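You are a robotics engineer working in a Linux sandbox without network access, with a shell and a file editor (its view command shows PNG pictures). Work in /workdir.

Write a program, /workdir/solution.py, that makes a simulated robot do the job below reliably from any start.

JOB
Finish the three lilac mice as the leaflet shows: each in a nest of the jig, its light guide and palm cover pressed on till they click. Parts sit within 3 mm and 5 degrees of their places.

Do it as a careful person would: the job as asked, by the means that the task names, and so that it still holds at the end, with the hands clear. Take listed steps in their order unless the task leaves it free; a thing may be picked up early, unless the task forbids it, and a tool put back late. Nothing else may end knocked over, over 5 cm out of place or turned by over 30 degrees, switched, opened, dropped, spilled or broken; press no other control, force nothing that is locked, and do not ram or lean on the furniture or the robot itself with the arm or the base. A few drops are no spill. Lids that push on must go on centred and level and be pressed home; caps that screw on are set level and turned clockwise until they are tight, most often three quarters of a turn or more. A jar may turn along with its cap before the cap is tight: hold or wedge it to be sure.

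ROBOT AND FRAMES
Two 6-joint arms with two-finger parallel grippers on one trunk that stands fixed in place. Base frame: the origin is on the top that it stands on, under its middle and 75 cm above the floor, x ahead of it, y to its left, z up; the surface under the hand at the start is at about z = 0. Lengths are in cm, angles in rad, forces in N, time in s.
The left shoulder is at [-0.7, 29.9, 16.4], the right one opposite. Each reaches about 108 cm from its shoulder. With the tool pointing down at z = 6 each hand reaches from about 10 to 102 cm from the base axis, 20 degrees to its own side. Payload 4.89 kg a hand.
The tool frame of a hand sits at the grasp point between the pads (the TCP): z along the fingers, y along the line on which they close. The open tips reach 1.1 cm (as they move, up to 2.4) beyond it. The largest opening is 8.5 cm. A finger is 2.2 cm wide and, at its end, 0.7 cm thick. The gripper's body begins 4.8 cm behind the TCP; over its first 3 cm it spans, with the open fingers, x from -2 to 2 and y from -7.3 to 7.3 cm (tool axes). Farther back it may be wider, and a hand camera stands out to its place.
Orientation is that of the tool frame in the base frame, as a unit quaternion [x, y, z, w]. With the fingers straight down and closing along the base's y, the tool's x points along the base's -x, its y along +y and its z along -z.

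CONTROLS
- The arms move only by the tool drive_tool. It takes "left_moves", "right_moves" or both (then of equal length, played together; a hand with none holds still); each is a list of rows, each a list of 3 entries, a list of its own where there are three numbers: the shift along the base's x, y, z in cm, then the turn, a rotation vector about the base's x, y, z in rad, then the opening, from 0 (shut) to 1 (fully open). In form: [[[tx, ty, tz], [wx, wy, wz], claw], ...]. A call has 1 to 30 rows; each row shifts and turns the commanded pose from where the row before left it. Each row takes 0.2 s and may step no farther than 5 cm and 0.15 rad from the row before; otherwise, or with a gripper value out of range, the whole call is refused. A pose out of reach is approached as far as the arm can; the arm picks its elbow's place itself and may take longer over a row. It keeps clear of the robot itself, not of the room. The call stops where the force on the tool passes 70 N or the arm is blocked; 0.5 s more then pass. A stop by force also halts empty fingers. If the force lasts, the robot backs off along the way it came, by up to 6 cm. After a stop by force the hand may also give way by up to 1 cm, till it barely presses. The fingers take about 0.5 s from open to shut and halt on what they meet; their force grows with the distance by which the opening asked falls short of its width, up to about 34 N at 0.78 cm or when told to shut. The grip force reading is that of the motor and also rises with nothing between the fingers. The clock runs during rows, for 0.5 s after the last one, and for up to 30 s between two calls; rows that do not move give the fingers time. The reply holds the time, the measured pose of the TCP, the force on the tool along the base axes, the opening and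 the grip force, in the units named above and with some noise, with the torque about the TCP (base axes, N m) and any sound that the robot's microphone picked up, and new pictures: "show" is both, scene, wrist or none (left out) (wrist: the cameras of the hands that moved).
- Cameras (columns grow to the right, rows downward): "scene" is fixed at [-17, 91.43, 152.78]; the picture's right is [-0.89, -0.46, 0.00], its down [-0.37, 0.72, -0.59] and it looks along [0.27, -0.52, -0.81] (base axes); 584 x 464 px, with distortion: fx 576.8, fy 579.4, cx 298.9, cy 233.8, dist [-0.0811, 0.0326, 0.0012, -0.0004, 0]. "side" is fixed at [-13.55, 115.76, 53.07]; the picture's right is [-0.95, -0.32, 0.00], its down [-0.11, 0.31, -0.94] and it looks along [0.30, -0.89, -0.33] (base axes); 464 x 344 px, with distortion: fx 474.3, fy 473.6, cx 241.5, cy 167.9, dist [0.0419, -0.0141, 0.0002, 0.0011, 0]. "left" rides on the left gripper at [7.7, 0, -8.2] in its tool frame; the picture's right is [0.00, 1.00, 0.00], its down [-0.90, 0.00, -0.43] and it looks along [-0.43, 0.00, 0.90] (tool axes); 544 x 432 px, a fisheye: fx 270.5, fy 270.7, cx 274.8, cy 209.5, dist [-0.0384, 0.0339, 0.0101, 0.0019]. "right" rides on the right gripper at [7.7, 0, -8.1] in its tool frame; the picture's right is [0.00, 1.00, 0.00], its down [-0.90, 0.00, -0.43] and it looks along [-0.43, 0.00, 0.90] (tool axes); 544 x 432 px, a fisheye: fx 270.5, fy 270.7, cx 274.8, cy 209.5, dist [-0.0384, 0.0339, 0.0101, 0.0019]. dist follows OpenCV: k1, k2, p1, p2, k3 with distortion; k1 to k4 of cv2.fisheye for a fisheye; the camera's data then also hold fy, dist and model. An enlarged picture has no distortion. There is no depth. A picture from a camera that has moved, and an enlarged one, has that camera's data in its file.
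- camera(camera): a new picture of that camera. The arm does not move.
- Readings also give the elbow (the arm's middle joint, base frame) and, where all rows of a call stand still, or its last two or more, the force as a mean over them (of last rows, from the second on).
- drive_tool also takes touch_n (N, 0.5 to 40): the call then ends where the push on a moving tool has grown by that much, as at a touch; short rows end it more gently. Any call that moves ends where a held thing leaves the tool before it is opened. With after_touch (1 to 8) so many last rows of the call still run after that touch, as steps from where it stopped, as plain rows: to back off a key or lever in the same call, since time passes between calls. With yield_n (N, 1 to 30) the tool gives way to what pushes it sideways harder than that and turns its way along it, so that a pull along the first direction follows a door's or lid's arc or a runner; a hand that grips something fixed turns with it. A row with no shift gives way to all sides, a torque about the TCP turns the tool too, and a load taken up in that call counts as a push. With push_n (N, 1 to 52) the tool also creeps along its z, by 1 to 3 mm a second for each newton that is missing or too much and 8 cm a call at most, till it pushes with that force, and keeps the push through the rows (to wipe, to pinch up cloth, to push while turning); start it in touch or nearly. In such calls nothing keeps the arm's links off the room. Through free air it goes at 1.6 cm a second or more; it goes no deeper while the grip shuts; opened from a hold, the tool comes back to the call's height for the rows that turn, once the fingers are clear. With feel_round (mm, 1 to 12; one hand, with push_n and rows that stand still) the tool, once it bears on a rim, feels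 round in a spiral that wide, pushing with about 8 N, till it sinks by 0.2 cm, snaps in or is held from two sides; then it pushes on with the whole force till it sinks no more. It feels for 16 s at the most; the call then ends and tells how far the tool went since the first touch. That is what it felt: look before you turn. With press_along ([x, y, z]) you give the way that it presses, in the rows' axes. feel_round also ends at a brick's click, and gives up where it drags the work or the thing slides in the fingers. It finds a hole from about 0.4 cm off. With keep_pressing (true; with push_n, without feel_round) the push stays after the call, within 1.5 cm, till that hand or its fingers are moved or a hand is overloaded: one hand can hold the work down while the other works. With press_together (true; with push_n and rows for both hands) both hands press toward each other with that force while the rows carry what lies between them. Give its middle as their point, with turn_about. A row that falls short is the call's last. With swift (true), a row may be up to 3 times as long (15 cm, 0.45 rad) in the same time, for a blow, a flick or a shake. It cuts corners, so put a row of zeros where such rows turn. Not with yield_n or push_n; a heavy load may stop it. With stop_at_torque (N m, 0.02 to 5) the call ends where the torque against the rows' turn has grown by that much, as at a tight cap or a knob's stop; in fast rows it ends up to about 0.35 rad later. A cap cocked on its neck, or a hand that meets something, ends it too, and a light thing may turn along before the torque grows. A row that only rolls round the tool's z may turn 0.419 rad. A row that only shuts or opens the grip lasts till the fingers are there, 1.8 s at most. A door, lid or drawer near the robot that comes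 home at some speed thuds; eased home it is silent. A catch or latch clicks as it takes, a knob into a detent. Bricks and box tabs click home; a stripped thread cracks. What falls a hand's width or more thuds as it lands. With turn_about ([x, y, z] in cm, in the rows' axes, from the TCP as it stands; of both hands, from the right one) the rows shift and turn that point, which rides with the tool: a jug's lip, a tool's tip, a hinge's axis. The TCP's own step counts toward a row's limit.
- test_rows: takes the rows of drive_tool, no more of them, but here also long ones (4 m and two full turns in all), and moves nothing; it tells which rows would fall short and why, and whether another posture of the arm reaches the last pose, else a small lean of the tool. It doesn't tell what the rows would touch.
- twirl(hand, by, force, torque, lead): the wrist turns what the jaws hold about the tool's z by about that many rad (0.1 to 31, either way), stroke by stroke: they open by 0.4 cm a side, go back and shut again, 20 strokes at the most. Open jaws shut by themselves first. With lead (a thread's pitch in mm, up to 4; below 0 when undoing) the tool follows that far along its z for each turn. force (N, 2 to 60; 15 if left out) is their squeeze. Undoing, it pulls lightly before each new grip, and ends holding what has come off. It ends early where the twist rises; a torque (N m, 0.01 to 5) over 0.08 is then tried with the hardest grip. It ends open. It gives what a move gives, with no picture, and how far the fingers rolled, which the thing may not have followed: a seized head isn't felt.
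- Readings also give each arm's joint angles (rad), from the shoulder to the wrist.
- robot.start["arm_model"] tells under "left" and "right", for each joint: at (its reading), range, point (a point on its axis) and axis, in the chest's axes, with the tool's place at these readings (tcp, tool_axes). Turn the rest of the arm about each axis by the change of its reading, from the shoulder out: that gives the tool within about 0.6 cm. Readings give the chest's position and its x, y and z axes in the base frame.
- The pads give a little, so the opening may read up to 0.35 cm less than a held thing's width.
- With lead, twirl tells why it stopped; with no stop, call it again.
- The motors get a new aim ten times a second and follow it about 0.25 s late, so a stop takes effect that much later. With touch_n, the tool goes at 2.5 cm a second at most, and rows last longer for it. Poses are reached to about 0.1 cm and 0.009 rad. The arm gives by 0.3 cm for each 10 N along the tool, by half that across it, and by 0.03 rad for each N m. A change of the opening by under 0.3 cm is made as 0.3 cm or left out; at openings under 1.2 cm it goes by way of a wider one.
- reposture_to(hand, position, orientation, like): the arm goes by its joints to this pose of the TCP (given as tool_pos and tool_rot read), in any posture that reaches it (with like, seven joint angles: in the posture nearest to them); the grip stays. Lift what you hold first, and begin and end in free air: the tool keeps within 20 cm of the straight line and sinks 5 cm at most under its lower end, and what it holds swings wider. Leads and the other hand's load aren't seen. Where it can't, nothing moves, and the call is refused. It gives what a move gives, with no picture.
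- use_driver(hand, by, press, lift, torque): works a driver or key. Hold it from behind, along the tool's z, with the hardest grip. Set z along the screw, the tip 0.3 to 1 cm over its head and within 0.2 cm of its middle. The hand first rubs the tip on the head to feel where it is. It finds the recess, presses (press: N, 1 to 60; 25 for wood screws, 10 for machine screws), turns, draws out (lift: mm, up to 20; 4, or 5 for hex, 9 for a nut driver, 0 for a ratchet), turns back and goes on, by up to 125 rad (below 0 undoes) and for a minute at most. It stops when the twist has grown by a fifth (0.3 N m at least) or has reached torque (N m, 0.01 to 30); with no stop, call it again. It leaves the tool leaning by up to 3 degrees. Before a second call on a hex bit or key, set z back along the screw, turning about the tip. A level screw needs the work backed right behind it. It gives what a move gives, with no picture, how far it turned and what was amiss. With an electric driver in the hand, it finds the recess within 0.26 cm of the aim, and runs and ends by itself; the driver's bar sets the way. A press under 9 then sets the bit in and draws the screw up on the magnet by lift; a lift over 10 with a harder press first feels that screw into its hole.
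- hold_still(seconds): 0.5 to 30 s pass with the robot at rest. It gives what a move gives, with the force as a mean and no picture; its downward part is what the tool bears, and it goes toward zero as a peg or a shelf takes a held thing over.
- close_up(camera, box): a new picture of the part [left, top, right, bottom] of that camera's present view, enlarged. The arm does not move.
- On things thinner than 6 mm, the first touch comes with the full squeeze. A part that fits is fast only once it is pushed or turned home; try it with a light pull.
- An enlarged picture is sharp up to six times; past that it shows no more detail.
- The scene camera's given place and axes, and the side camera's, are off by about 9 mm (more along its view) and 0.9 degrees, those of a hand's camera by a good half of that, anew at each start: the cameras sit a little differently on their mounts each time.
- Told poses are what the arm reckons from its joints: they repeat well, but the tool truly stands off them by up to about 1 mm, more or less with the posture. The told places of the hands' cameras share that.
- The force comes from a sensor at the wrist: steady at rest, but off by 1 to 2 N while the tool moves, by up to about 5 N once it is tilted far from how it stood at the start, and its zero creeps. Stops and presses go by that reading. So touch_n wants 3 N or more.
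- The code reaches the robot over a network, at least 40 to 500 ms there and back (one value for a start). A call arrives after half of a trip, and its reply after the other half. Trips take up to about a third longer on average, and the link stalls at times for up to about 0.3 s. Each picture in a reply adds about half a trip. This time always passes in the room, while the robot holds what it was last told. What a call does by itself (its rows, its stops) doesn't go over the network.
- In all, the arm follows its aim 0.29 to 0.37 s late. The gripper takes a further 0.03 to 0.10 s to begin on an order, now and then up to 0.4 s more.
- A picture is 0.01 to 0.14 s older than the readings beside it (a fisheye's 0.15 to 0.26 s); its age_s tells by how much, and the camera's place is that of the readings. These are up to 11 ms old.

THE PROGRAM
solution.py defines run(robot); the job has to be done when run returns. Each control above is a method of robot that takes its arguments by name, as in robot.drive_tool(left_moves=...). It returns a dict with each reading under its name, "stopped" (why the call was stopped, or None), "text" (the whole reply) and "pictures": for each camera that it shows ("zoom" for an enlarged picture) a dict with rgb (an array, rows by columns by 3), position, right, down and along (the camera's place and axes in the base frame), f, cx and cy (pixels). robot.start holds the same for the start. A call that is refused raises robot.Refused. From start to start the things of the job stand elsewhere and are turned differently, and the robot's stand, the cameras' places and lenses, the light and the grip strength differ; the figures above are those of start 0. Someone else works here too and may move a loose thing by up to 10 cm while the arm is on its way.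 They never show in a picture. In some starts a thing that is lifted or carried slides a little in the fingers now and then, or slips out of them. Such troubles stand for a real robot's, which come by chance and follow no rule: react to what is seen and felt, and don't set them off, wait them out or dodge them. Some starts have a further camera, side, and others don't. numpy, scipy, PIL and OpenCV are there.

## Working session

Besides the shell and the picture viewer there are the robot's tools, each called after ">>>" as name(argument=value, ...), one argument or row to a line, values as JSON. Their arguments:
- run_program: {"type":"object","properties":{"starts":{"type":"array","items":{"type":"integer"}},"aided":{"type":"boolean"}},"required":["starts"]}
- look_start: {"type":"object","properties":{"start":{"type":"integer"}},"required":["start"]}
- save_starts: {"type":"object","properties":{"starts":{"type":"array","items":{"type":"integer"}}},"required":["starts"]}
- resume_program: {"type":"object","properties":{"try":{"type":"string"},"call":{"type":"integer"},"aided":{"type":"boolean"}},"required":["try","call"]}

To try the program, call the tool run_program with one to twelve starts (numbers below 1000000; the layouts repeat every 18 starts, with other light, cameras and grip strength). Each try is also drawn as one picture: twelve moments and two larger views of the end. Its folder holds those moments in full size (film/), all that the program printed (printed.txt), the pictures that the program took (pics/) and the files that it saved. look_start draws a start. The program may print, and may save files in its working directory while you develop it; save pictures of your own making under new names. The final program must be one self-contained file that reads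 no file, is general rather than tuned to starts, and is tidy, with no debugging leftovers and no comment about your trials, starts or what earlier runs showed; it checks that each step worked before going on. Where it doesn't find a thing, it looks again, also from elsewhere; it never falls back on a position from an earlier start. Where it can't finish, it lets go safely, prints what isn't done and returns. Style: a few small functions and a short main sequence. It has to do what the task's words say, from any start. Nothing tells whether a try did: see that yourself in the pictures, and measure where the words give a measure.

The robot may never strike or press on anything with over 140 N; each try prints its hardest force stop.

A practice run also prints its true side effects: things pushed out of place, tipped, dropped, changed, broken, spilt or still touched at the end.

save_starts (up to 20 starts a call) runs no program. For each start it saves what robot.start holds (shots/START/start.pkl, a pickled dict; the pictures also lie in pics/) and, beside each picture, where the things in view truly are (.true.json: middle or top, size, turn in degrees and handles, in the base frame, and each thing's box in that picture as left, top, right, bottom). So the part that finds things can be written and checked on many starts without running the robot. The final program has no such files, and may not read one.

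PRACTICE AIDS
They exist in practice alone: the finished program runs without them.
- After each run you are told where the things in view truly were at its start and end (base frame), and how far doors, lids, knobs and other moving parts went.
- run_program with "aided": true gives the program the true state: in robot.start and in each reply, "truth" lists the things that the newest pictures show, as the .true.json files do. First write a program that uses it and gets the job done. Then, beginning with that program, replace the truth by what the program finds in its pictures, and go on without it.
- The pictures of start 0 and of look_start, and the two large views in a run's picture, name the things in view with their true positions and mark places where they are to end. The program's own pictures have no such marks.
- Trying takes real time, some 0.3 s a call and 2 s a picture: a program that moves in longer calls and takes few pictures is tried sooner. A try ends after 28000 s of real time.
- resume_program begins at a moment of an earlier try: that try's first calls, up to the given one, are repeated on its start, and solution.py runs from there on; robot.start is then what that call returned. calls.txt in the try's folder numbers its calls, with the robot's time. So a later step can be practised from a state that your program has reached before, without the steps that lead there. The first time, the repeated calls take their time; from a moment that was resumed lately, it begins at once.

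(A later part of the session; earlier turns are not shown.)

>>> run_program(
  starts=[346,347,348,349,350,351,352,353,354,355,356,357],
)

```text
start 346: the program ran to its end; ended at 922 s after 442 calls; force stops 0; side effects: none; picture: runs/060_start346/film.png
truly, at the start (base frame, cm): bare lilac mouse middle [30.3, 33.0, 1.9], turned -107.0 degrees; bare lilac mouse middle [13.9, 3.5, 1.9], turned 29.0 degrees; bare lilac mouse middle [38.4, 47.7, 1.9], turned -143.0 degrees; pink light guide middle [28.8, -23.8, 1.6], turned -90.0 degrees; lilac palm cover middle [28.7, -34.3, 1.6], turned -95.0 degrees; pink light guide middle [37.0, -23.8, 1.6], turned -90.0 degrees; lilac palm cover middle [36.8, -34.5, 1.6], turned -89.0 degrees; pink light guide middle [45.2, -23.8, 1.6], turned -90.0 degrees; lilac palm cover middle [44.5, -33.2, 1.6], turned -87.0 degrees; leaflet middle [65.6, 0.2, 13.3], turned -88.0 degrees; yellow speed button middle [29.4, 33.2, 3.4], slid to -0.0 (shut 0.0, open 0.1); yellow thumb button middle [28.2, 30.4, 2.2], slid to -0.0 (shut 0.0, open 0.1); left mouse button middle [27.2, 32.0, 2.7], turned to -0.0 degrees (shut 0.0, open 1.0); right mouse button middle [28.3, 35.5, 2.7], turned to -0.0 degrees (shut 0.0, open 1.0); scroll wheel middle [27.0, 34.0, 2.4], turned to -0.0 degrees (shut 0.0, open 360.0); yellow speed button middle [37.8, 48.5, 3.4], slid to -0.0 (shut 0.0, open 0.1)
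truly, at the end (base frame, cm): bare lilac mouse middle [37.6, -10.0, 2.9], turned -90.0 degrees; bare lilac mouse middle [37.7, 9.9, 2.9], turned -90.0 degrees; bare lilac mouse middle [37.6, 0.0, 2.9], turned -90.0 degrees; pink light guide middle [38.8, 9.9, 3.8], turned -90.0 degrees; lilac palm cover middle [41.6, 9.9, 3.4], turned -90.0 degrees; pink light guide middle [38.6, 0.0, 3.8], turned -90.0 degrees; lilac palm cover middle [41.4, 0.0, 3.4], turned -91.0 degrees; pink light guide middle [38.7, -10.0, 3.8], turned -90.0 degrees; lilac palm cover middle [41.5, -10.0, 3.4], turned -91.0 degrees; yellow speed button middle [36.8, 9.9, 4.4], slid to -0.0 (shut 0.0, open 0.1); left mouse button middle [35.1, 8.1, 3.7], turned to -0.0 degrees (shut 0.0, open 1.0); right mouse button middle [35.1, 11.7, 3.7], turned to -0.0 degrees (shut 0.0, open 1.0); yellow thumb button middle [36.5, 6.8, 3.2], slid to -0.0 (shut 0.0, open 0.1); scroll wheel middle [34.3, 9.9, 3.4], turned to -0.0 degrees (shut 0.0, open 360.0); yellow speed button middle [36.6, 0.0, 4.4], slid to -0.0 (shut 0.0, open 0.1); right mouse button middle [34.9, 1.8, 3.7], turned to -0.0 degrees (shut 0.0, open 1.0)
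truly, parts that move: yellow speed button slides from 0 (shut) to 1 (open) mm: -0 at the start, -0 to -0 on the way, -0 at the end; yellow thumb button slides from 0 (shut) to 1 (open) mm: -0 at the start, -0 to -0 on the way, -0 at the end; left mouse button turns from 0 (shut) to 1 (open) degrees: -0 at the start, -0 to -0 on the way, -0 at the end; right mouse button turns from 0 (shut) to 1 (open) degrees: -0 at the start, -0 to -0 on the way, -0 at the end; scroll wheel turns from 0 (shut) to 360 (open) degrees: -0 at the start, -0 to -0 on the way, -0 at the end; right mouse button turns from 0 (shut) to 1 (open) degrees: -0 at the start, -0 to -0 on the way, -0 at the end; right mouse button turns from 0 (shut) to 1 (open) degrees: -0 at the start, -0 to -0 on the way, -0 at the end; left mouse button turns from 0 (shut) to 1 (open) degrees: -0 at the start, -0 to -0 on the way, -0 at the end

start 347: the program ran to its end; ended at 1506 s after 884 calls; force stops 0; side effects: none; picture: runs/060_start347/film.png
truly, at the start (base frame, cm): bare lilac mouse middle [23.6, 20.2, 1.9], turned 101.0 degrees; bare lilac mouse middle [48.1, 22.2, 1.9], turned -77.0 degrees; bare lilac mouse middle [29.7, 38.5, 1.9], turned -84.0 degrees; pink light guide middle [23.8, -23.8, 1.6], turned -90.0 degrees; lilac palm cover middle [22.5, -34.0, 1.6], turned -95.0 degrees; pink light guide middle [32.0, -23.8, 1.6], turned -90.0 degrees; lilac palm cover middle [32.5, -33.3, 1.6], turned -87.0 degrees; pink light guide middle [40.2, -23.8, 1.6], turned -90.0 degrees; lilac palm cover middle [40.8, -34.1, 1.6], turned -83.0 degrees; leaflet middle [59.1, -6.7, 13.3], turned -95.0 degrees; yellow thumb button middle [47.5, 18.9, 2.2], slid to -0.0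 (shut 0.0, open 0.1); yellow speed button middle [47.1, 22.0, 3.4], slid to -0.0 (shut 0.0, open 0.1); left mouse button middle [45.9, 19.9, 2.7], turned to -0.0 degrees (shut 0.0, open 1.0); scroll wheel middle [44.7, 21.5, 2.4], turned to -0.0 degrees (shut 0.0, open 360.0); right mouse button middle [45.1, 23.4, 2.7], turned to -0.0 degrees (shut 0.0, open 1.0); right mouse button middle [26.5, 19.0, 2.7], turned to -0.0 degrees (shut 0.0, open 1.0)
truly, at the end (base frame, cm): bare lilac mouse middle [32.7, 9.9, 2.9], turned -90.0 degrees; bare lilac mouse middle [32.6, -0.2, 2.9], turned -90.0 degrees; bare lilac mouse middle [32.7, -10.2, 2.9], turned -91.0 degrees; pink light guide middle [33.8, 9.9, 3.8], turned -90.0 degrees; lilac palm cover middle [34.2, 2.4, 4.1], turned -75.0 degrees; pink light guide middle [33.6, -0.2, 3.8], turned -90.0 degrees; lilac palm cover middle [36.4, -0.2, 3.4], turned -89.0 degrees; pink light guide middle [33.7, -10.2, 3.8], turned -91.0 degrees; lilac palm cover middle [36.5, -10.2, 3.4], turned -90.0 degrees
truly, parts that move: yellow thumb button slides from 0 (shut) to 1 (open) mm: -0 at the start, -0 to -0 on the way, -0 at the end; yellow speed button slides from 0 (shut) to 1 (open) mm: -0 at the start, -0 to -0 on the way, -0 at the end; left mouse button turns from 0 (shut) to 1 (open) degrees: -0 at the start, -0 to -0 on the way, -0 at the end; scroll wheel turns from 0 (shut) to 360 (open) degrees: -0 at the start, -0.1 to -0 on the way, -0 at the end; right mouse button turns from 0 (shut) to 1 (open) degrees: -0 at the start, -0 to -0 on the way, -0 at the end; right mouse button turns from 0 (shut) to 1 (open) degrees: -0 at the start, -0 to -0 on the way, -0 at the end; right mouse button turns from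 0 (shut) to 1 (open) degrees: -0 at the start, -0 to -0 on the way, -0 at the end; right mouse button turns from 0 (shut) to 1 (open) degrees: -0 at the start, -0 to -0 on the way, -0 at the end
Trying again: the left arm did not arrive: stopped in row 9 (left hand): the held thing left the tool; the commanded pose is now the measured one.
Trying again: the left arm did not arrive: stopped in row 18 (left hand): the held thing left the tool; the commanded pose is now the measured one.
Trying again: no palm cover was found.
Trying again: no palm cover was found.
Trying again: no palm cover was found.
Trying again: no palm cover was found.
Trying again: the palm cover has to be set down first.
Trying again: the palm cover has to be set down first.
Trying again: no palm cover was found.
Trying again: no palm cover was found.
Trying again: no palm cover was found.
Trying again: no palm cover was found.
Trying again: no palm cover was found.
Trying again: no palm cover was found.
Trying again: no palm cover was found.
Trying again: no palm cover was found.
Trying again: no palm cover was found.
Stopped: the palm cover could not be fitted. Not done: palm cover 3

start 348: the program ran to its end; ended at 1080 s after 518 calls; force stops 0; side effects: none; picture: runs/060_start348/film.png
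truly, at the start (base frame, cm): bare lilac mouse middle [21.1, 11.2, 1.9], turned -70.0 degrees; bare lilac mouse middle [43.5, 16.3, 1.9], turned 135.0 degrees; bare lilac mouse middle [21.5, 36.8, 1.9], turned -147.0 degrees; pink light guide middle [28.8, -33.8, 1.6], turned -90.0 degrees; lilac palm cover middle [27.8, -44.0, 1.6], turned -95.0 degrees; pink light guide middle [37.0, -33.8, 1.6], turned -90.0 degrees; lilac palm cover middle [37.1, -43.4, 1.6], turned -79.0 degrees; pink light guide middle [45.2, -33.8, 1.6], turned -90.0 degrees; lilac palm cover middle [45.2, -43.1, 1.6], turned -90.0 degrees; leaflet middle [64.4, 3.4, 13.3], turned -91.0 degrees; yellow scroll wheel middle [36.0, -79.5, 1.8], turned -90.0 degrees; blue click switch middle [29.5, -78.5, 1.6], turned -90.0 degrees; brass weight middle [43.0, -80.0, 0.8], turned -90.0 degrees; green circuit board middle [36.6, -89.2, 2.1], turned -90.0 degrees; yellow speed button middle [44.2, 17.0, 3.4], slid to -0.0 (shut 0.0, open 0.1); right mouse button middle [46.7, 17.0, 2.7], turned to -0.0 degrees (shut 0.0, open 1.0)
truly, at the end (base frame, cm): bare lilac mouse middle [37.6, -10.1, 2.9], turned -90.0 degrees; bare lilac mouse middle [37.6, -20.0, 2.9], turned -91.0 degrees; bare lilac mouse middle [37.7, 0.0, 2.9], turned -90.0 degrees; pink light guide middle [38.7, 0.0, 3.8], turned 90.0 degrees; lilac palm cover middle [41.5, -10.1, 3.4], turned -90.0 degrees; pink light guide middle [38.7, -10.1, 3.8], turned -90.0 degrees; lilac palm cover middle [41.5, -20.1, 3.4], turned -91.0 degrees; pink light guide middle [38.7, -20.0, 3.8], turned -92.0 degrees; lilac palm cover middle [41.5, 0.1, 3.4], turned -90.0 degrees; yellow speed button middle [36.7, 0.0, 4.4], slid to -0.0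 (shut 0.0, open 0.1); right mouse button middle [35.0, 1.8, 3.7], turned to -0.0 degrees (shut 0.0, open 1.0); left mouse button middle [35.0, -1.8, 3.7], turned to -0.0 degrees (shut 0.0, open 1.0); yellow thumb button middle [36.4, -3.0, 3.2], slid to -0.0 (shut 0.0, open 0.1); scroll wheel middle [34.2, 0.0, 3.4], turned to 0.0 degrees (shut 0.0, open 360.0); yellow speed button middle [36.6, -10.1, 4.4], slid to -0.0 (shut 0.0, open 0.1); right mouse button middle [34.9, -8.3, 3.7], turned to -0.0 degrees (shut 0.0, open 1.0)
truly, parts that move: yellow speed button slides from 0 (shut) to 1 (open) mm: -0 at the start, -0 to -0 on the way, -0 at the end; right mouse button turns from 0 (shut) to 1 (open) degrees: -0 at the start, -0 to -0 on the way, -0 at the end; scroll wheel turns from 0 (shut) to 360 (open) degrees: -0 at the start, -0 to 0.1 on the way, 0 at the end; left mouse button turns from 0 (shut) to 1 (open) degrees: -0 at the start, -0 to -0 on the way, -0 at the end; yellow thumb button slides from 0 (shut) to 1 (open) mm: -0 at the start, -0 to -0 on the way, -0 at the end; left mouse button turns from 0 (shut) to 1 (open) degrees: -0 at the start, -0 to -0 on the way, -0 at the end; left mouse button turns from 0 (shut) to 1 (open) degrees: -0 at the start, -0 to -0 on the way, -0 at the end; right mouse button turns from 0 (shut) to 1 (open) degrees: -0 at the start, -0 to -0 on the way, -0 at the end
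Trying again: the left arm did not arrive: stopped in row 23 (left hand): the held thing left the tool; the commanded pose is now the measured one.
Trying again: the right arm did not arrive: stopped in row 11 (right hand): the held thing left the tool; the commanded pose is now the measured one.

start 349: the program ran to its end; ended at 770 s after 451 calls; force stops 0; side effects: none; picture: runs/060_start349/film.png
truly, at the start (base frame, cm): bare lilac mouse middle [26.9, 20.9, 1.9], turned 124.0 degrees; bare lilac mouse middle [53.9, 21.6, 1.9], turned 19.0 degrees; bare lilac mouse middle [23.0, 40.0, 1.9], turned 96.0 degrees; pink light guide middle [23.8, -28.8, 1.6], turned -90.0 degrees; lilac palm cover middle [23.5, -37.1, 1.6], turned -86.0 degrees; pink light guide middle [32.0, -28.8, 1.6], turned -90.0 degrees; lilac palm cover middle [32.8, -37.2, 1.6], turned -89.0 degrees; pink light guide middle [40.2, -28.8, 1.6], turned -90.0 degrees; lilac palm cover middle [40.6, -38.5, 1.6], turned -82.0 degrees; leaflet middle [58.7, -10.2, 13.3], turned -82.0 degrees; right mouse button middle [53.1, 18.5, 2.7], turned to -0.0 degrees (shut 0.0, open 1.0); scroll wheel middle [55.1, 18.3, 2.4], turned to -0.0 degrees (shut 0.0, open 360.0); yellow speed button middle [54.2, 20.7, 3.4], slid to -0.0 (shut 0.0, open 0.1); left mouse button middle [56.5, 19.7, 2.7], turned to -0.0 degrees (shut 0.0, open 1.0); right mouse button middle [30.1, 20.8, 2.7], turned to -0.0 degrees (shut 0.0, open 1.0); yellow speed button middle [27.7, 21.4, 3.4], slid to -0.0 (shut 0.0, open 0.1)
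truly, at the end (base frame, cm): bare lilac mouse middle [32.6, -14.9, 2.9], turned -90.0 degrees; bare lilac mouse middle [32.6, -5.0, 2.9], turned -90.0 degrees; bare lilac mouse middle [32.7, 4.9, 2.9], turned -90.0 degrees; pink light guide middle [33.8, 4.9, 3.8], turned -90.0 degrees; lilac palm cover middle [36.6, 4.9, 3.4], turned -90.0 degrees; pink light guide middle [33.7, -5.0, 3.8], turned -90.0 degrees; lilac palm cover middle [36.5, -5.0, 3.4], turned -90.0 degrees; pink light guide middle [33.7, -14.9, 3.8], turned -91.0 degrees; lilac palm cover middle [36.5, -14.9, 3.4], turned -90.0 degrees; yellow speed button middle [31.8, 4.9, 4.4], slid to -0.0 (shut 0.0, open 0.1); right mouse button middle [30.1, 6.7, 3.7], turned to -0.0 degrees (shut 0.0, open 1.0); left mouse button middle [30.1, 3.1, 3.7], turned to -0.0 degrees (shut 0.0, open 1.0); yellow thumb button middle [31.5, 1.8, 3.2], slid to -0.0 (shut 0.0, open 0.1); yellow speed button middle [31.7, -5.0, 4.4], slid to -0.0 (shut 0.0, open 0.1); scroll wheel middle [29.3, 4.9, 3.4], turned to -0.0 degrees (shut 0.0, open 360.0); right mouse button middle [30.0, -3.1, 3.7], turned to -0.0 degrees (shut 0.0, open 1.0)
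truly, parts that move: right mouse button turns from 0 (shut) to 1 (open) degrees: -0 at the start, -0 to -0 on the way, -0 at the end; scroll wheel turns from 0 (shut) to 360 (open) degrees: -0 at the start, -0 to -0 on the way, -0 at the end; yellow speed button slides from 0 (shut) to 1 (open) mm: -0 at the start, -0 to -0 on the way, -0 at the end; left mouse button turns from 0 (shut) to 1 (open) degrees: -0 at the start, -0 to -0 on the way, -0 at the end; right mouse button turns from 0 (shut) to 1 (open) degrees: -0 at the start, -0 to -0 on the way, -0 at the end; right mouse button turns from 0 (shut) to 1 (open) degrees: -0 at the start, -0 to -0 on the way, -0 at the end; left mouse button turns from 0 (shut) to 1 (open) degrees: -0 at the start, -0 to -0 on the way, -0 at the end; left mouse button turns from 0 (shut) to 1 (open) degrees: -0 at the start, -0 to -0 on the way, -0 at the end

start 350: the program ran to its end; ended at 753 s after 441 calls; force stops 0; side effects: none; picture: runs/060_start350/film.png
truly, at the start (base frame, cm): bare lilac mouse middle [9.9, 24.9, 1.9], turned -47.0 degrees; bare lilac mouse middle [32.8, 61.5, 1.9], turned -82.0 degrees; bare lilac mouse middle [14.9, 72.9, 1.9], turned -47.0 degrees; pink light guide middle [23.8, 1.2, 1.6], turned -90.0 degrees; lilac palm cover middle [24.1, -8.0, 1.6], turned -93.0 degrees; pink light guide middle [32.0, 1.2, 1.6], turned -90.0 degrees; lilac palm cover middle [31.3, -7.7, 1.6], turned -90.0 degrees; pink light guide middle [40.2, 1.2, 1.6], turned -90.0 degrees; lilac palm cover middle [41.2, -7.2, 1.6], turned -88.0 degrees; yellow thumb button middle [32.0, 58.3, 2.2], slid to -0.0 (shut 0.0, open 0.1); yellow speed button middle [31.8, 61.3, 3.4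], slid to -0.0 (shut 0.0, open 0.1); left mouse button middle [30.4, 59.3, 2.7], turned to -0.0 degrees (shut 0.0, open 1.0); scroll wheel middle [29.4, 61.0, 2.4], turned to -0.0 degrees (shut 0.0, open 360.0); right mouse button middle [29.9, 62.9, 2.7], turned to -0.0 degrees (shut 0.0, open 1.0); leaflet middle [58.0, 24.2, 13.3], turned -88.0 degrees; yellow thumb button middle [16.1, 69.8, 2.2], slid to -0.0 (shut 0.0, open 0.1)
truly, at the end (base frame, cm): bare lilac mouse middle [32.7, 35.1, 2.9], turned -90.0 degrees; bare lilac mouse middle [32.6, 15.0, 2.9], turned -90.0 degrees; bare lilac mouse middle [32.6, 25.0, 2.9], turned -90.0 degrees; pink light guide middle [33.8, 35.1, 3.8], turned -90.0 degrees; lilac palm cover middle [36.6, 35.1, 3.4], turned -90.0 degrees; pink light guide middle [33.7, 25.0, 3.8], turned -90.0 degrees; lilac palm cover middle [36.5, 25.0, 3.4], turned -90.0 degrees; pink light guide middle [33.7, 15.0, 3.8], turned -90.0 degrees; lilac palm cover middle [36.5, 15.0, 3.4], turned -91.0 degrees; yellow speed button middle [31.8, 35.1, 4.4], slid to -0.0 (shut 0.0, open 0.1); left mouse button middle [30.1, 33.3, 3.7], turned to -0.0 degrees (shut 0.0, open 1.0); right mouse button middle [30.1, 36.9, 3.7], turned to -0.0 degrees (shut 0.0, open 1.0); yellow thumb button middle [31.5, 32.0, 3.2], slid to -0.0 (shut 0.0, open 0.1); scroll wheel middle [29.3, 35.1, 3.4], turned to 0.0 degrees (shut 0.0, open 360.0); yellow speed button middle [31.7, 25.0, 4.4], slid to -0.0 (shut 0.0, open 0.1); right mouse button middle [30.0, 26.8, 3.7], turned to -0.0 degrees (shut 0.0, open 1.0)
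truly, parts that move: yellow thumb button slides from 0 (shut) to 1 (open) mm: -0 at the start, -0 to -0 on the way, -0 at the end; yellow speed button slides from 0 (shut) to 1 (open) mm: -0 at the start, -0 to -0 on the way, -0 at the end; left mouse button turns from 0 (shut) to 1 (open) degrees: -0 at the start, -0 to -0 on the way, -0 at the end; scroll wheel turns from 0 (shut) to 360 (open) degrees: -0 at the start, -0 to -0 on the way, 0 at the end; right mouse button turns from 0 (shut) to 1 (open) degrees: -0 at the start, -0 to -0 on the way, -0 at the end; right mouse button turns from 0 (shut) to 1 (open) degrees: -0 at the start, -0 to -0 on the way, -0 at the end; right mouse button turns from 0 (shut) to 1 (open) degrees: -0 at the start, -0 to -0 on the way, -0 at the end; left mouse button turns from 0 (shut) to 1 (open) degrees: -0 at the start, -0 to -0 on the way, -0 at the end

start 351: the program ran to its end; ended at 920 s after 440 calls; force stops 1, the hardest at 70 N; side effects: none; picture: runs/060_start351/film.png
truly, at the start (base frame, cm): bare lilac mouse middle [44.7, 41.4, 1.9], turned 89.0 degrees; bare lilac mouse middle [21.9, 13.6, 1.9], turned 42.0 degrees; bare lilac mouse middle [37.2, 25.2, 1.9], turned 151.0 degrees; pink light guide middle [28.8, -33.8, 1.6], turned -90.0 degrees; lilac palm cover middle [29.0, -43.0, 1.6], turned -89.0 degrees; pink light guide middle [37.0, -33.8, 1.6], turned -90.0 degrees; lilac palm cover middle [36.7, -42.8, 1.6], turned -99.0 degrees; pink light guide middle [45.2, -33.8, 1.6], turned -90.0 degrees; lilac palm cover middle [44.5, -44.3, 1.6], turned -87.0 degrees; leaflet middle [60.7, 1.7, 13.3], turned -85.0 degrees; right mouse button middle [40.0, 26.6, 2.7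], turned to -0.0 degrees (shut 0.0, open 1.0); yellow speed button middle [37.6, 26.0, 3.4], slid to -0.0 (shut 0.0, open 0.1); scroll wheel middle [38.8, 28.2, 2.4], turned to -0.0 degrees (shut 0.0, open 360.0); left mouse button middle [36.8, 28.4, 2.7], turned to -0.0 degrees (shut 0.0, open 1.0); yellow thumb button middle [35.1, 27.7, 2.2], slid to -0.0 (shut 0.0, open 0.1); left mouse button middle [25.1, 12.8, 2.7], turned to -0.0 degrees (shut 0.0, open 1.0)
truly, at the end (base frame, cm): bare lilac mouse middle [37.7, 0.0, 2.9], turned -90.0 degrees; bare lilac mouse middle [37.7, -10.1, 2.9], turned -92.0 degrees; bare lilac mouse middle [37.7, -19.9, 2.9], turned -91.0 degrees; pink light guide middle [38.8, 0.0, 3.8], turned -90.0 degrees; lilac palm cover middle [41.6, 0.0, 3.4], turned -90.0 degrees; pink light guide middle [38.7, -10.1, 3.8], turned -93.0 degrees; lilac palm cover middle [41.5, -10.2, 3.4], turned -92.0 degrees; pink light guide middle [38.8, -19.9, 3.8], turned -91.0 degrees; lilac palm cover middle [41.6, -20.0, 3.4], turned -90.0 degrees; yellow speed button middle [36.8, 0.0, 4.4], slid to -0.0 (shut 0.0, open 0.1); right mouse button middle [35.1, 1.8, 3.7], turned to -0.0 degrees (shut 0.0, open 1.0); left mouse button middle [35.1, -1.8, 3.7], turned to -0.0 degrees (shut 0.0, open 1.0); leaflet middle [60.7, 1.7, 13.3], turned -85.0 degrees; yellow thumb button middle [36.5, -3.1, 3.2], slid to -0.0 (shut 0.0, open 0.1); scroll wheel middle [34.3, 0.0, 3.4], turned to -0.0 degrees (shut 0.0, open 360.0); yellow speed button middle [36.7, -10.0, 4.4], slid to -0.0 (shut 0.0, open 0.1)
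truly, parts that move: right mouse button turns from 0 (shut) to 1 (open) degrees: -0 at the start, -0 to -0 on the way, -0 at the end; yellow speed button slides from 0 (shut) to 1 (open) mm: -0 at the start, -0 to -0 on the way, -0 at the end; scroll wheel turns from 0 (shut) to 360 (open) degrees: -0 at the start, -0 to -0 on the way, -0 at the end; left mouse button turns from 0 (shut) to 1 (open) degrees: -0 at the start, -0 to -0 on the way, -0 at the end; yellow thumb button slides from 0 (shut) to 1 (open) mm: -0 at the start, -0 to -0 on the way, -0 at the end; left mouse button turns from 0 (shut) to 1 (open) degrees: -0 at the start, -0 to -0 on the way, -0 at the end; left mouse button turns from 0 (shut) to 1 (open) degrees: -0 at the start, -0 to -0 on the way, -0 at the end; scroll wheel turns from 0 (shut) to 360 (open) degrees: -0 at the start, -0 to -0 on the way, -0 at the end

start 352: the program ran to its end; ended at 1123 s after 599 calls; force stops 1, the hardest at 70 N; side effects: none; picture: runs/060_start352/film.png
truly, at the start (base frame, cm): bare lilac mouse middle [42.6, 18.4, 1.9], turned 89.0 degrees; bare lilac mouse middle [14.1, 10.5, 1.9], turned -99.0 degrees; bare lilac mouse middle [21.8, 36.2, 1.9], turned 137.0 degrees; pink light guide middle [28.8, -33.8, 1.6], turned -90.0 degrees; lilac palm cover middle [27.5, -42.8, 1.6], turned -94.0 degrees; pink light guide middle [37.0, -33.8, 1.6], turned -90.0 degrees; lilac palm cover middle [37.8, -43.5, 1.6], turned -89.0 degrees; pink light guide middle [45.2, -33.8, 1.6], turned -90.0 degrees; lilac palm cover middle [45.7, -42.6, 1.6], turned -86.0 degrees; leaflet middle [63.3, -7.0, 13.3], turned -92.0 degrees; right mouse button middle [45.2, 16.5, 2.7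], turned to -0.0 degrees (shut 0.0, open 1.0); scroll wheel middle [46.1, 18.3, 2.4], turned to -0.0 degrees (shut 0.0, open 360.0); yellow speed button middle [43.6, 18.3, 3.4], slid to -0.0 (shut 0.0, open 0.1); left mouse button middle [45.3, 20.1, 2.7], turned to -0.0 degrees (shut 0.0, open 1.0); brass weight middle [43.0, -80.0, 0.8], turned -90.0 degrees; yellow scroll wheel middle [36.0, -79.5, 1.8], turned -90.0 degrees
truly, at the end (base frame, cm): bare lilac mouse middle [37.6, -19.9, 2.9], turned -90.0 degrees; bare lilac mouse middle [37.7, -0.1, 2.9], turned -89.0 degrees; bare lilac mouse middle [37.7, -9.8, 2.9], turned -90.0 degrees; pink light guide middle [38.7, -0.1, 3.8], turned -89.0 degrees; lilac palm cover middle [41.5, 0.0, 3.4], turned -89.0 degrees; pink light guide middle [38.7, -9.8, 3.8], turned -90.0 degrees; lilac palm cover middle [41.5, -9.8, 3.4], turned -90.0 degrees; pink light guide middle [38.7, -19.9, 3.8], turned -90.0 degrees; lilac palm cover middle [41.5, -19.9, 3.4], turned -91.0 degrees; yellow speed button middle [36.7, -0.1, 4.4], slid to -0.0 (shut 0.0, open 0.1); left mouse button middle [35.0, -1.9, 3.7], turned to -0.0 degrees (shut 0.0, open 1.0); right mouse button middle [35.0, 1.7, 3.7], turned to -0.0 degrees (shut 0.0, open 1.0); yellow speed button middle [36.7, -9.8, 4.4], slid to -0.0 (shut 0.0, open 0.1); yellow thumb button middle [36.4, -3.2, 3.2], slid to -0.0 (shut 0.0, open 0.1); scroll wheel middle [34.2, -0.1, 3.4], turned to 0.0 degrees (shut 0.0, open 360.0); right mouse button middle [35.0, -8.0, 3.7], turned to -0.0 degrees (shut 0.0, open 1.0)
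truly, parts that move: right mouse button turns from 0 (shut) to 1 (open) degrees: -0 at the start, -0 to -0 on the way, -0 at the end; scroll wheel turns from 0 (shut) to 360 (open) degrees: -0 at the start, -0 to -0 on the way, 0 at the end; yellow speed button slides from 0 (shut) to 1 (open) mm: -0 at the start, -0 to -0 on the way, -0 at the end; left mouse button turns from 0 (shut) to 1 (open) degrees: -0 at the start, -0 to -0 on the way, -0 at the end; right mouse button turns from 0 (shut) to 1 (open) degrees: -0 at the start, -0 to -0 on the way, -0 at the end; left mouse button turns from 0 (shut) to 1 (open) degrees: -0 at the start, -0 to -0 on the way, -0 at the end; left mouse button turns from 0 (shut) to 1 (open) degrees: -0 at the start, -0 to -0 on the way, -0 at the end; right mouse button turns from 0 (shut) to 1 (open) degrees: -0 at the start, -0 to -0 on the way, -0 at the end
Trying again: the right arm did not arrive: stopped in row 10 (right hand): the held thing left the tool; the commanded pose is now the measured one.
Trying again: the light guide has to be set down first.

start 353: the program ran to its end; ended at 904 s after 478 calls; force stops 0; side effects: none; picture: runs/060_start353/film.png
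truly, at the start (base frame, cm): bare lilac mouse middle [41.6, 11.8, 1.9], turned -82.0 degrees; bare lilac mouse middle [33.0, 24.4, 1.9], turned 88.0 degrees; bare lilac mouse middle [53.5, 32.6, 1.9], turned -153.0 degrees; pink light guide middle [28.8, -33.8, 1.6], turned -90.0 degrees; lilac palm cover middle [29.2, -43.6, 1.6], turned -94.0 degrees; pink light guide middle [37.0, -33.8, 1.6], turned -90.0 degrees; lilac palm cover middle [37.4, -43.7, 1.6], turned -83.0 degrees; pink light guide middle [45.2, -33.8, 1.6], turned -90.0 degrees; lilac palm cover middle [45.5, -43.4, 1.6], turned -86.0 degrees; leaflet middle [62.8, -10.9, 13.3], turned -84.0 degrees; yellow thumb button middle [40.8, 8.6, 2.2], slid to -0.0 (shut 0.0, open 0.1); yellow speed button middle [40.7, 11.7, 3.4], slid to -0.0 (shut 0.0, open 0.1); left mouse button middle [39.3, 9.6, 2.7], turned to -0.0 degrees (shut 0.0, open 1.0); scroll wheel middle [38.2, 11.3, 2.4], turned to -0.0 degrees (shut 0.0, open 360.0); right mouse button middle [38.8, 13.2, 2.7], turned to -0.0 degrees (shut 0.0, open 1.0); yellow scroll wheel middle [36.0, -79.5, 1.8], turned -90.0 degrees
truly, at the end (base frame, cm): bare lilac mouse middle [37.6, -20.0, 2.9], turned -89.0 degrees; bare lilac mouse middle [37.6, -10.0, 2.9], turned -90.0 degrees; bare lilac mouse middle [37.7, 0.0, 2.9], turned -90.0 degrees; pink light guide middle [38.8, 0.0, 3.8], turned -90.0 degrees; lilac palm cover middle [41.6, 0.0, 3.4], turned -90.0 degrees; pink light guide middle [38.7, -10.0, 3.8], turned 90.0 degrees; lilac palm cover middle [41.5, -10.0, 3.4], turned -91.0 degrees; pink light guide middle [38.7, -20.0, 3.8], turned -89.0 degrees; lilac palm cover middle [41.5, -19.9, 3.4], turned -89.0 degrees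; yellow speed button middle [36.8, 0.0, 4.4], slid to -0.0 (shut 0.0, open 0.1); right mouse button middle [35.1, 1.8, 3.7], turned to -0.0 degrees (shut 0.0, open 1.0); left mouse button middle [35.1, -1.9, 3.7], turned to -0.0 degrees (shut 0.0, open 1.0); yellow thumb button middle [36.5, -3.1, 3.2], slid to -0.0 (shut 0.0, open 0.1); yellow speed button middle [36.7, -10.0, 4.4], slid to -0.0 (shut 0.0, open 0.1); scroll wheel middle [34.3, 0.0, 3.4], turned to -0.0 degrees (shut 0.0, open 360.0); right mouse button middle [35.0, -8.2, 3.7], turned to -0.0 degrees (shut 0.0, open 1.0)
truly, parts that move: yellow thumb button slides from 0 (shut) to 1 (open) mm: -0 at the start, -0 to -0 on the way, -0 at the end; yellow speed button slides from 0 (shut) to 1 (open) mm: -0 at the start, -0 to -0 on the way, -0 at the end; left mouse button turns from 0 (shut) to 1 (open) degrees: -0 at the start, -0 to -0 on the way, -0 at the end; scroll wheel turns from 0 (shut) to 360 (open) degrees: -0 at the start, -0 to -0 on the way, -0 at the end; right mouse button turns from 0 (shut) to 1 (open) degrees: -0 at the start, -0 to -0 on the way, -0 at the end; right mouse button turns from 0 (shut) to 1 (open) degrees: -0 at the start, -0 to -0 on the way, -0 at the end; right mouse button turns from 0 (shut) to 1 (open) degrees: -0 at the start, -0 to -0 on the way, -0 at the end; left mouse button turns from 0 (shut) to 1 (open) degrees: -0 at the start, -0 to -0 on the way, -0 at the end
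Trying again: the left arm did not arrive: stopped in row 11 (left hand): the held thing left the tool; the commanded pose is now the measured one.

start 354: the program ran to its end; ended at 1131 s after 507 calls; force stops 0; side effects: none; picture: runs/060_start354/film.png
truly, at the start (base frame, cm): bare lilac mouse middle [45.4, 12.5, 1.9], turned -81.0 degrees; bare lilac mouse middle [34.3, 25.1, 1.9], turned -80.0 degrees; bare lilac mouse middle [41.5, 39.0, 1.9], turned -72.0 degrees; pink light guide middle [28.8, -33.8, 1.6], turned -90.0 degrees; lilac palm cover middle [28.2, -42.4, 1.6], turned -92.0 degrees; pink light guide middle [37.0, -33.8, 1.6], turned -90.0 degrees; lilac palm cover middle [35.5, -44.1, 1.6], turned -84.0 degrees; pink light guide middle [45.2, -33.8, 1.6], turned -90.0 degrees; lilac palm cover middle [44.3, -43.0, 1.6], turned -60.0 degrees; yellow speed button middle [44.4, 12.4, 3.4], slid to -0.0 (shut 0.0, open 0.1); yellow thumb button middle [44.6, 9.3, 2.2], slid to -0.0 (shut 0.0, open 0.1); left mouse button middle [43.1, 10.3, 2.7], turned to -0.0 degrees (shut 0.0, open 1.0); right mouse button middle [42.5, 13.9, 2.7], turned to -0.0 degrees (shut 0.0, open 1.0); scroll wheel middle [42.0, 12.0, 2.4], turned to -0.0 degrees (shut 0.0, open 360.0); leaflet middle [64.5, -17.3, 13.3], turned -87.0 degrees; yellow thumb button middle [33.7, 21.9, 2.2], slid to -0.0 (shut 0.0, open 0.1)
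truly, at the end (base frame, cm): bare lilac mouse middle [37.6, -20.0, 2.9], turned -89.0 degrees; bare lilac mouse middle [37.6, -9.9, 2.9], turned -89.0 degrees; bare lilac mouse middle [37.6, 0.1, 2.9], turned -89.0 degrees; pink light guide middle [38.7, 0.1, 3.8], turned -89.0 degrees; lilac palm cover middle [41.5, 0.2, 3.4], turned -88.0 degrees; pink light guide middle [38.7, -9.9, 3.8], turned -89.0 degrees; lilac palm cover middle [41.5, -9.9, 3.4], turned -90.0 degrees; pink light guide middle [38.7, -19.9, 3.8], turned -89.0 degrees; lilac palm cover middle [41.5, -19.9, 3.4], turned -89.0 degrees; yellow speed button middle [36.7, 0.1, 4.4], slid to -0.0 (shut 0.0, open 0.1); left mouse button middle [35.0, -1.8, 3.7], turned to -0.0 degrees (shut 0.0, open 1.0); right mouse button middle [35.0, 1.9, 3.7], turned to -0.0 degrees (shut 0.0, open 1.0); yellow thumb button middle [36.4, -3.0, 3.2], slid to -0.0 (shut 0.0, open 0.1); yellow speed button middle [36.7, -9.9, 4.4], slid to -0.0 (shut 0.0, open 0.1); scroll wheel middle [34.2, 0.1, 3.4], turned to 0.0 degrees (shut 0.0, open 360.0); right mouse button middle [35.0, -8.1, 3.7], turned to -0.0 degrees (shut 0.0, open 1.0)
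truly, parts that move: yellow speed button slides from 0 (shut) to 1 (open) mm: -0 at the start, -0 to -0 on the way, -0 at the end; yellow thumb button slides from 0 (shut) to 1 (open) mm: -0 at the start, -0 to -0 on the way, -0 at the end; left mouse button turns from 0 (shut) to 1 (open) degrees: -0 at the start, -0 to -0 on the way, -0 at the end; right mouse button turns from 0 (shut) to 1 (open) degrees: -0 at the start, -0 to -0 on the way, -0 at the end; scroll wheel turns from 0 (shut) to 360 (open) degrees: -0 at the start, -0.8 to 0.1 on the way, 0 at the end; right mouse button turns from 0 (shut) to 1 (open) degrees: -0 at the start, -0 to -0 on the way, -0 at the end; right mouse button turns from 0 (shut) to 1 (open) degrees: -0 at the start, -0 to -0 on the way, -0 at the end; left mouse button turns from 0 (shut) to 1 (open) degrees: -0 at the start, -0 to -0 on the way, -0 at the end
Trying again: the left arm did not arrive: stopped in row 22 (left hand): the held thing left the tool; the commanded pose is now the measured one.
Trying again: the left arm did not arrive: stopped in row 6 (left hand): the held thing left the tool; the commanded pose is now the measured one.
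Trying again: the left arm did not arrive: stopped in row 21 (left hand): the held thing left the tool; the commanded pose is now the measured one.

start 355: the program ran to its end; ended at 823 s after 484 calls; force stops 0; side effects: none; picture: runs/060_start355/film.png
truly, at the start (base frame, cm): bare lilac mouse middle [5.2, 18.4, 1.9], turned 88.0 degrees; bare lilac mouse middle [21.7, 42.6, 1.9], turned -100.0 degrees; bare lilac mouse middle [29.9, 54.7, 1.9], turned -75.0 degrees; pink light guide middle [18.8, -18.8, 1.6], turned -90.0 degrees; lilac palm cover middle [18.7, -29.3, 1.6], turned -95.0 degrees; pink light guide middle [27.0, -18.8, 1.6], turned -90.0 degrees; lilac palm cover middle [26.1, -29.3, 1.6], turned -87.0 degrees; pink light guide middle [35.2, -18.8, 1.6], turned -90.0 degrees; lilac palm cover middle [35.7, -29.2, 1.6], turned -85.0 degrees; leaflet middle [56.2, 5.3, 13.3], turned -87.0 degrees
truly, at the end (base frame, cm): bare lilac mouse middle [27.6, 15.0, 2.9], turned -90.0 degrees; bare lilac mouse middle [27.7, -5.1, 2.9], turned -90.0 degrees; bare lilac mouse middle [27.7, 5.0, 2.9], turned -89.0 degrees; pink light guide middle [28.7, 15.0, 3.8], turned -91.0 degrees; lilac palm cover middle [31.5, 15.0, 3.4], turned -90.0 degrees; pink light guide middle [28.8, 5.0, 3.8], turned -89.0 degrees; lilac palm cover middle [31.6, 5.0, 3.4], turned -89.0 degrees; pink light guide middle [28.8, -5.1, 3.8], turned -89.0 degrees; lilac palm cover middle [31.5, -5.0, 3.4], turned -90.0 degrees; yellow speed button middle [26.6, 15.0, 4.4], slid to -0.0 (shut 0.0, open 0.1); left mouse button middle [24.9, 13.2, 3.7], turned to -0.0 degrees (shut 0.0, open 1.0); right mouse button middle [24.9, 16.8,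 3.7], turned to -0.0 degrees (shut 0.0, open 1.0); yellow speed button middle [26.8, 5.0, 4.4], slid to -0.0 (shut 0.0, open 0.1); yellow thumb button middle [26.3, 11.9, 3.2], slid to -0.0 (shut 0.0, open 0.1); scroll wheel middle [24.1, 15.0, 3.4], turned to -0.0 degrees (shut 0.0, open 360.0); right mouse button middle [25.0, 6.8, 3.7], turned to -0.0 degrees (shut 0.0, open 1.0)
truly, parts that move: yellow speed button slides from 0 (shut) to 1 (open) mm: -0 at the start, -0 to -0 on the way, -0 at the end; yellow thumb button slides from 0 (shut) to 1 (open) mm: -0 at the start, -0 to -0 on the way, -0 at the end; left mouse button turns from 0 (shut) to 1 (open) degrees: -0 at the start, -0 to -0 on the way, -0 at the end; scroll wheel turns from 0 (shut) to 360 (open) degrees: -0 at the start, -0 to -0 on the way, -0 at the end; right mouse button turns from 0 (shut) to 1 (open) degrees: -0 at the start, -0 to -0 on the way, -0 at the end; left mouse button turns from 0 (shut) to 1 (open) degrees: -0 at the start, -0 to -0 on the way, -0 at the end; left mouse button turns from 0 (shut) to 1 (open) degrees: -0 at the start, -0 to -0 on the way, -0 at the end; right mouse button turns from 0 (shut) to 1 (open) degrees: -0 at the start, -0 to -0 on the way, -0 at the end

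start 356: the program ran to its end; ended at 834 s after 462 calls; force stops 0; side effects: none; picture: runs/060_start356/film.png
truly, at the start (base frame, cm): bare lilac mouse middle [41.3, 20.6, 1.9], turned 35.0 degrees; bare lilac mouse middle [10.9, 0.2, 1.9], turned -166.0 degrees; bare lilac mouse middle [22.6, 37.0, 1.9], turned -34.0 degrees; pink light guide middle [23.8, -28.8, 1.6], turned -90.0 degrees; lilac palm cover middle [22.7, -38.6, 1.6], turned -93.0 degrees; pink light guide middle [32.0, -28.8, 1.6], turned -90.0 degrees; lilac palm cover middle [31.9, -39.3, 1.6], turned -87.0 degrees; pink light guide middle [40.2, -28.8, 1.6], turned -90.0 degrees; lilac palm cover middle [40.3, -38.9, 1.6], turned -88.0 degrees; leaflet middle [60.9, 0.9, 13.3], turned -95.0 degrees; right mouse button middle [41.3, 17.4, 2.7], turned to -0.0 degrees (shut 0.0, open 1.0); scroll wheel middle [43.2, 17.7, 2.4], turned to -0.0 degrees (shut 0.0, open 360.0); yellow speed button middle [41.8, 19.8, 3.4], slid to -0.0 (shut 0.0, open 0.1); left mouse button middle [44.3, 19.4, 2.7], turned to -0.0 degrees (shut 0.0, open 1.0); brass weight middle [38.0, -75.0, 0.8], turned -90.0 degrees; yellow scroll wheel middle [31.0, -74.5, 1.8], turned -90.0 degrees
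truly, at the end (base frame, cm): bare lilac mouse middle [32.6, -15.0, 2.9], turned -89.0 degrees; bare lilac mouse middle [32.7, 4.8, 2.9], turned -90.0 degrees; bare lilac mouse middle [32.6, -5.1, 2.9], turned -91.0 degrees; pink light guide middle [33.7, 4.8, 3.8], turned -90.0 degrees; lilac palm cover middle [36.5, 4.8, 3.4], turned -89.0 degrees; pink light guide middle [33.7, -5.1, 3.8], turned -91.0 degrees; lilac palm cover middle [36.5, -5.1, 3.4], turned -89.0 degrees; pink light guide middle [33.7, -14.9, 3.8], turned -90.0 degrees; lilac palm cover middle [36.5, -14.9, 3.4], turned -89.0 degrees; yellow speed button middle [31.7, 4.8, 4.4], slid to -0.0 (shut 0.0, open 0.1); right mouse button middle [30.0, 6.7, 3.7], turned to -0.0 degrees (shut 0.0, open 1.0); left mouse button middle [30.0, 3.0, 3.7], turned to -0.0 degrees (shut 0.0, open 1.0); yellow thumb button middle [31.4, 1.8, 3.2], slid to -0.0 (shut 0.0, open 0.1); yellow speed button middle [31.7, -5.1, 4.4], slid to -0.0 (shut 0.0, open 0.1); scroll wheel middle [29.2, 4.8, 3.4], turned to -0.0 degrees (shut 0.0, open 360.0); right mouse button middle [30.0, -3.2, 3.7], turned to -0.0 degrees (shut 0.0, open 1.0)
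truly, parts that move: right mouse button turns from 0 (shut) to 1 (open) degrees: -0 at the start, -0 to -0 on the way, -0 at the end; scroll wheel turns from 0 (shut) to 360 (open) degrees: -0 at the start, -0 to -0 on the way, -0 at the end; yellow speed button slides from 0 (shut) to 1 (open) mm: -0 at the start, -0 to -0 on the way, -0 at the end; left mouse button turns from 0 (shut) to 1 (open) degrees: -0 at the start, -0 to -0 on the way, -0 at the end; right mouse button turns from 0 (shut) to 1 (open) degrees: -0 at the start, -0 to -0 on the way, -0 at the end; right mouse button turns from 0 (shut) to 1 (open) degrees: -0 at the start, -0 to -0 on the way, -0 at the end; left mouse button turns from 0 (shut) to 1 (open) degrees: -0 at the start, -0 to -0 on the way, -0 at the end; yellow thumb button slides from 0 (shut) to 1 (open) mm: -0 at the start, -0 to -0 on the way, -0 at the end

start 357: the program ran to its end; ended at 954 s after 565 calls; force stops 0; side effects: none; picture: runs/060_start357/film.png
truly, at the start (base frame, cm): bare lilac mouse middle [34.0, 19.1, 1.9], turned -112.0 degrees; bare lilac mouse middle [13.7, 26.8, 1.9], turned 94.0 degrees; bare lilac mouse middle [40.3, 39.0, 1.9], turned -158.0 degrees; pink light guide middle [18.8, -28.8, 1.6], turned -90.0 degrees; lilac palm cover middle [19.2, -39.2, 1.6], turned -94.0 degrees; pink light guide middle [27.0, -28.8, 1.6], turned -90.0 degrees; lilac palm cover middle [27.4, -38.8, 1.6], turned -96.0 degrees; pink light guide middle [35.2, -28.8, 1.6], turned -90.0 degrees; lilac palm cover middle [35.1, -39.3, 1.6], turned -84.0 degrees; leaflet middle [54.0, -2.2, 13.3], turned -92.0 degrees; yellow speed button middle [33.1, 19.5, 3.4], slid to -0.0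 (shut 0.0, open 0.1); yellow thumb button middle [31.6, 16.8, 2.2], slid to -0.0 (shut 0.0, open 0.1); left mouse button middle [30.8, 18.5, 2.7], turned to -0.0 degrees (shut 0.0, open 1.0); right mouse button middle [32.2, 21.8, 2.7], turned to -0.0 degrees (shut 0.0, open 1.0); scroll wheel middle [30.8, 20.5, 2.4], turned to -0.0 degrees (shut 0.0, open 360.0)
truly, at the end (base frame, cm): bare lilac mouse middle [27.6, -14.9, 2.9], turned -90.0 degrees; bare lilac mouse middle [27.7, 5.0, 2.9], turned -90.0 degrees; bare lilac mouse middle [27.7, -5.0, 2.9], turned -90.0 degrees; pink light guide middle [28.8, 5.0, 3.8], turned -90.0 degrees; lilac palm cover middle [31.6, 5.0, 3.4], turned -90.0 degrees; pink light guide middle [28.8, -5.0, 3.8], turned -90.0 degrees; lilac palm cover middle [31.6, -5.0, 3.4], turned -88.0 degrees; pink light guide middle [28.7, -14.9, 3.8], turned -90.0 degrees; lilac palm cover middle [31.5, -14.9, 3.4], turned -88.0 degrees; yellow speed button middle [26.8, 5.0, 4.4], slid to -0.0 (shut 0.0, open 0.1); right mouse button middle [25.1, 6.8, 3.7], turned to -0.0 degrees (shut 0.0, open 1.0); left mouse button middle [25.1, 3.2, 3.7], turned to -0.0 degrees (shut 0.0, open 1.0); yellow thumb button middle [26.5, 1.9, 3.2], slid to -0.0 (shut 0.0, open 0.1); yellow speed button middle [26.7, -5.0, 4.4], slid to -0.0 (shut 0.0, open 0.1); scroll wheel middle [24.3, 5.0, 3.4], turned to 0.0 degrees (shut 0.0, open 360.0); right mouse button middle [25.0, -3.2, 3.7], turned to -0.0 degrees (shut 0.0, open 1.0)
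truly, parts that move: yellow speed button slides from 0 (shut) to 1 (open) mm: -0 at the start, -0 to -0 on the way, -0 at the end; yellow thumb button slides from 0 (shut) to 1 (open) mm: -0 at the start, -0 to -0 on the way, -0 at the end; left mouse button turns from 0 (shut) to 1 (open) degrees: -0 at the start, -0 to -0 on the way, -0 at the end; right mouse button turns from 0 (shut) to 1 (open) degrees: -0 at the start, -0 to -0 on the way, -0 at the end; scroll wheel turns from 0 (shut) to 360 (open) degrees: -0 at the start, -0 to -0 on the way, 0 at the end; right mouse button turns from 0 (shut) to 1 (open) degrees: -0 at the start, -0 to -0 on the way, -0 at the end; right mouse button turns from 0 (shut) to 1 (open) degrees: -0 at the start, -0 to -0 on the way, -0 at the end; right mouse button turns from 0 (shut) to 1 (open) degrees: -0 at the start, -0 to -0 on the way, -0 at the end
```

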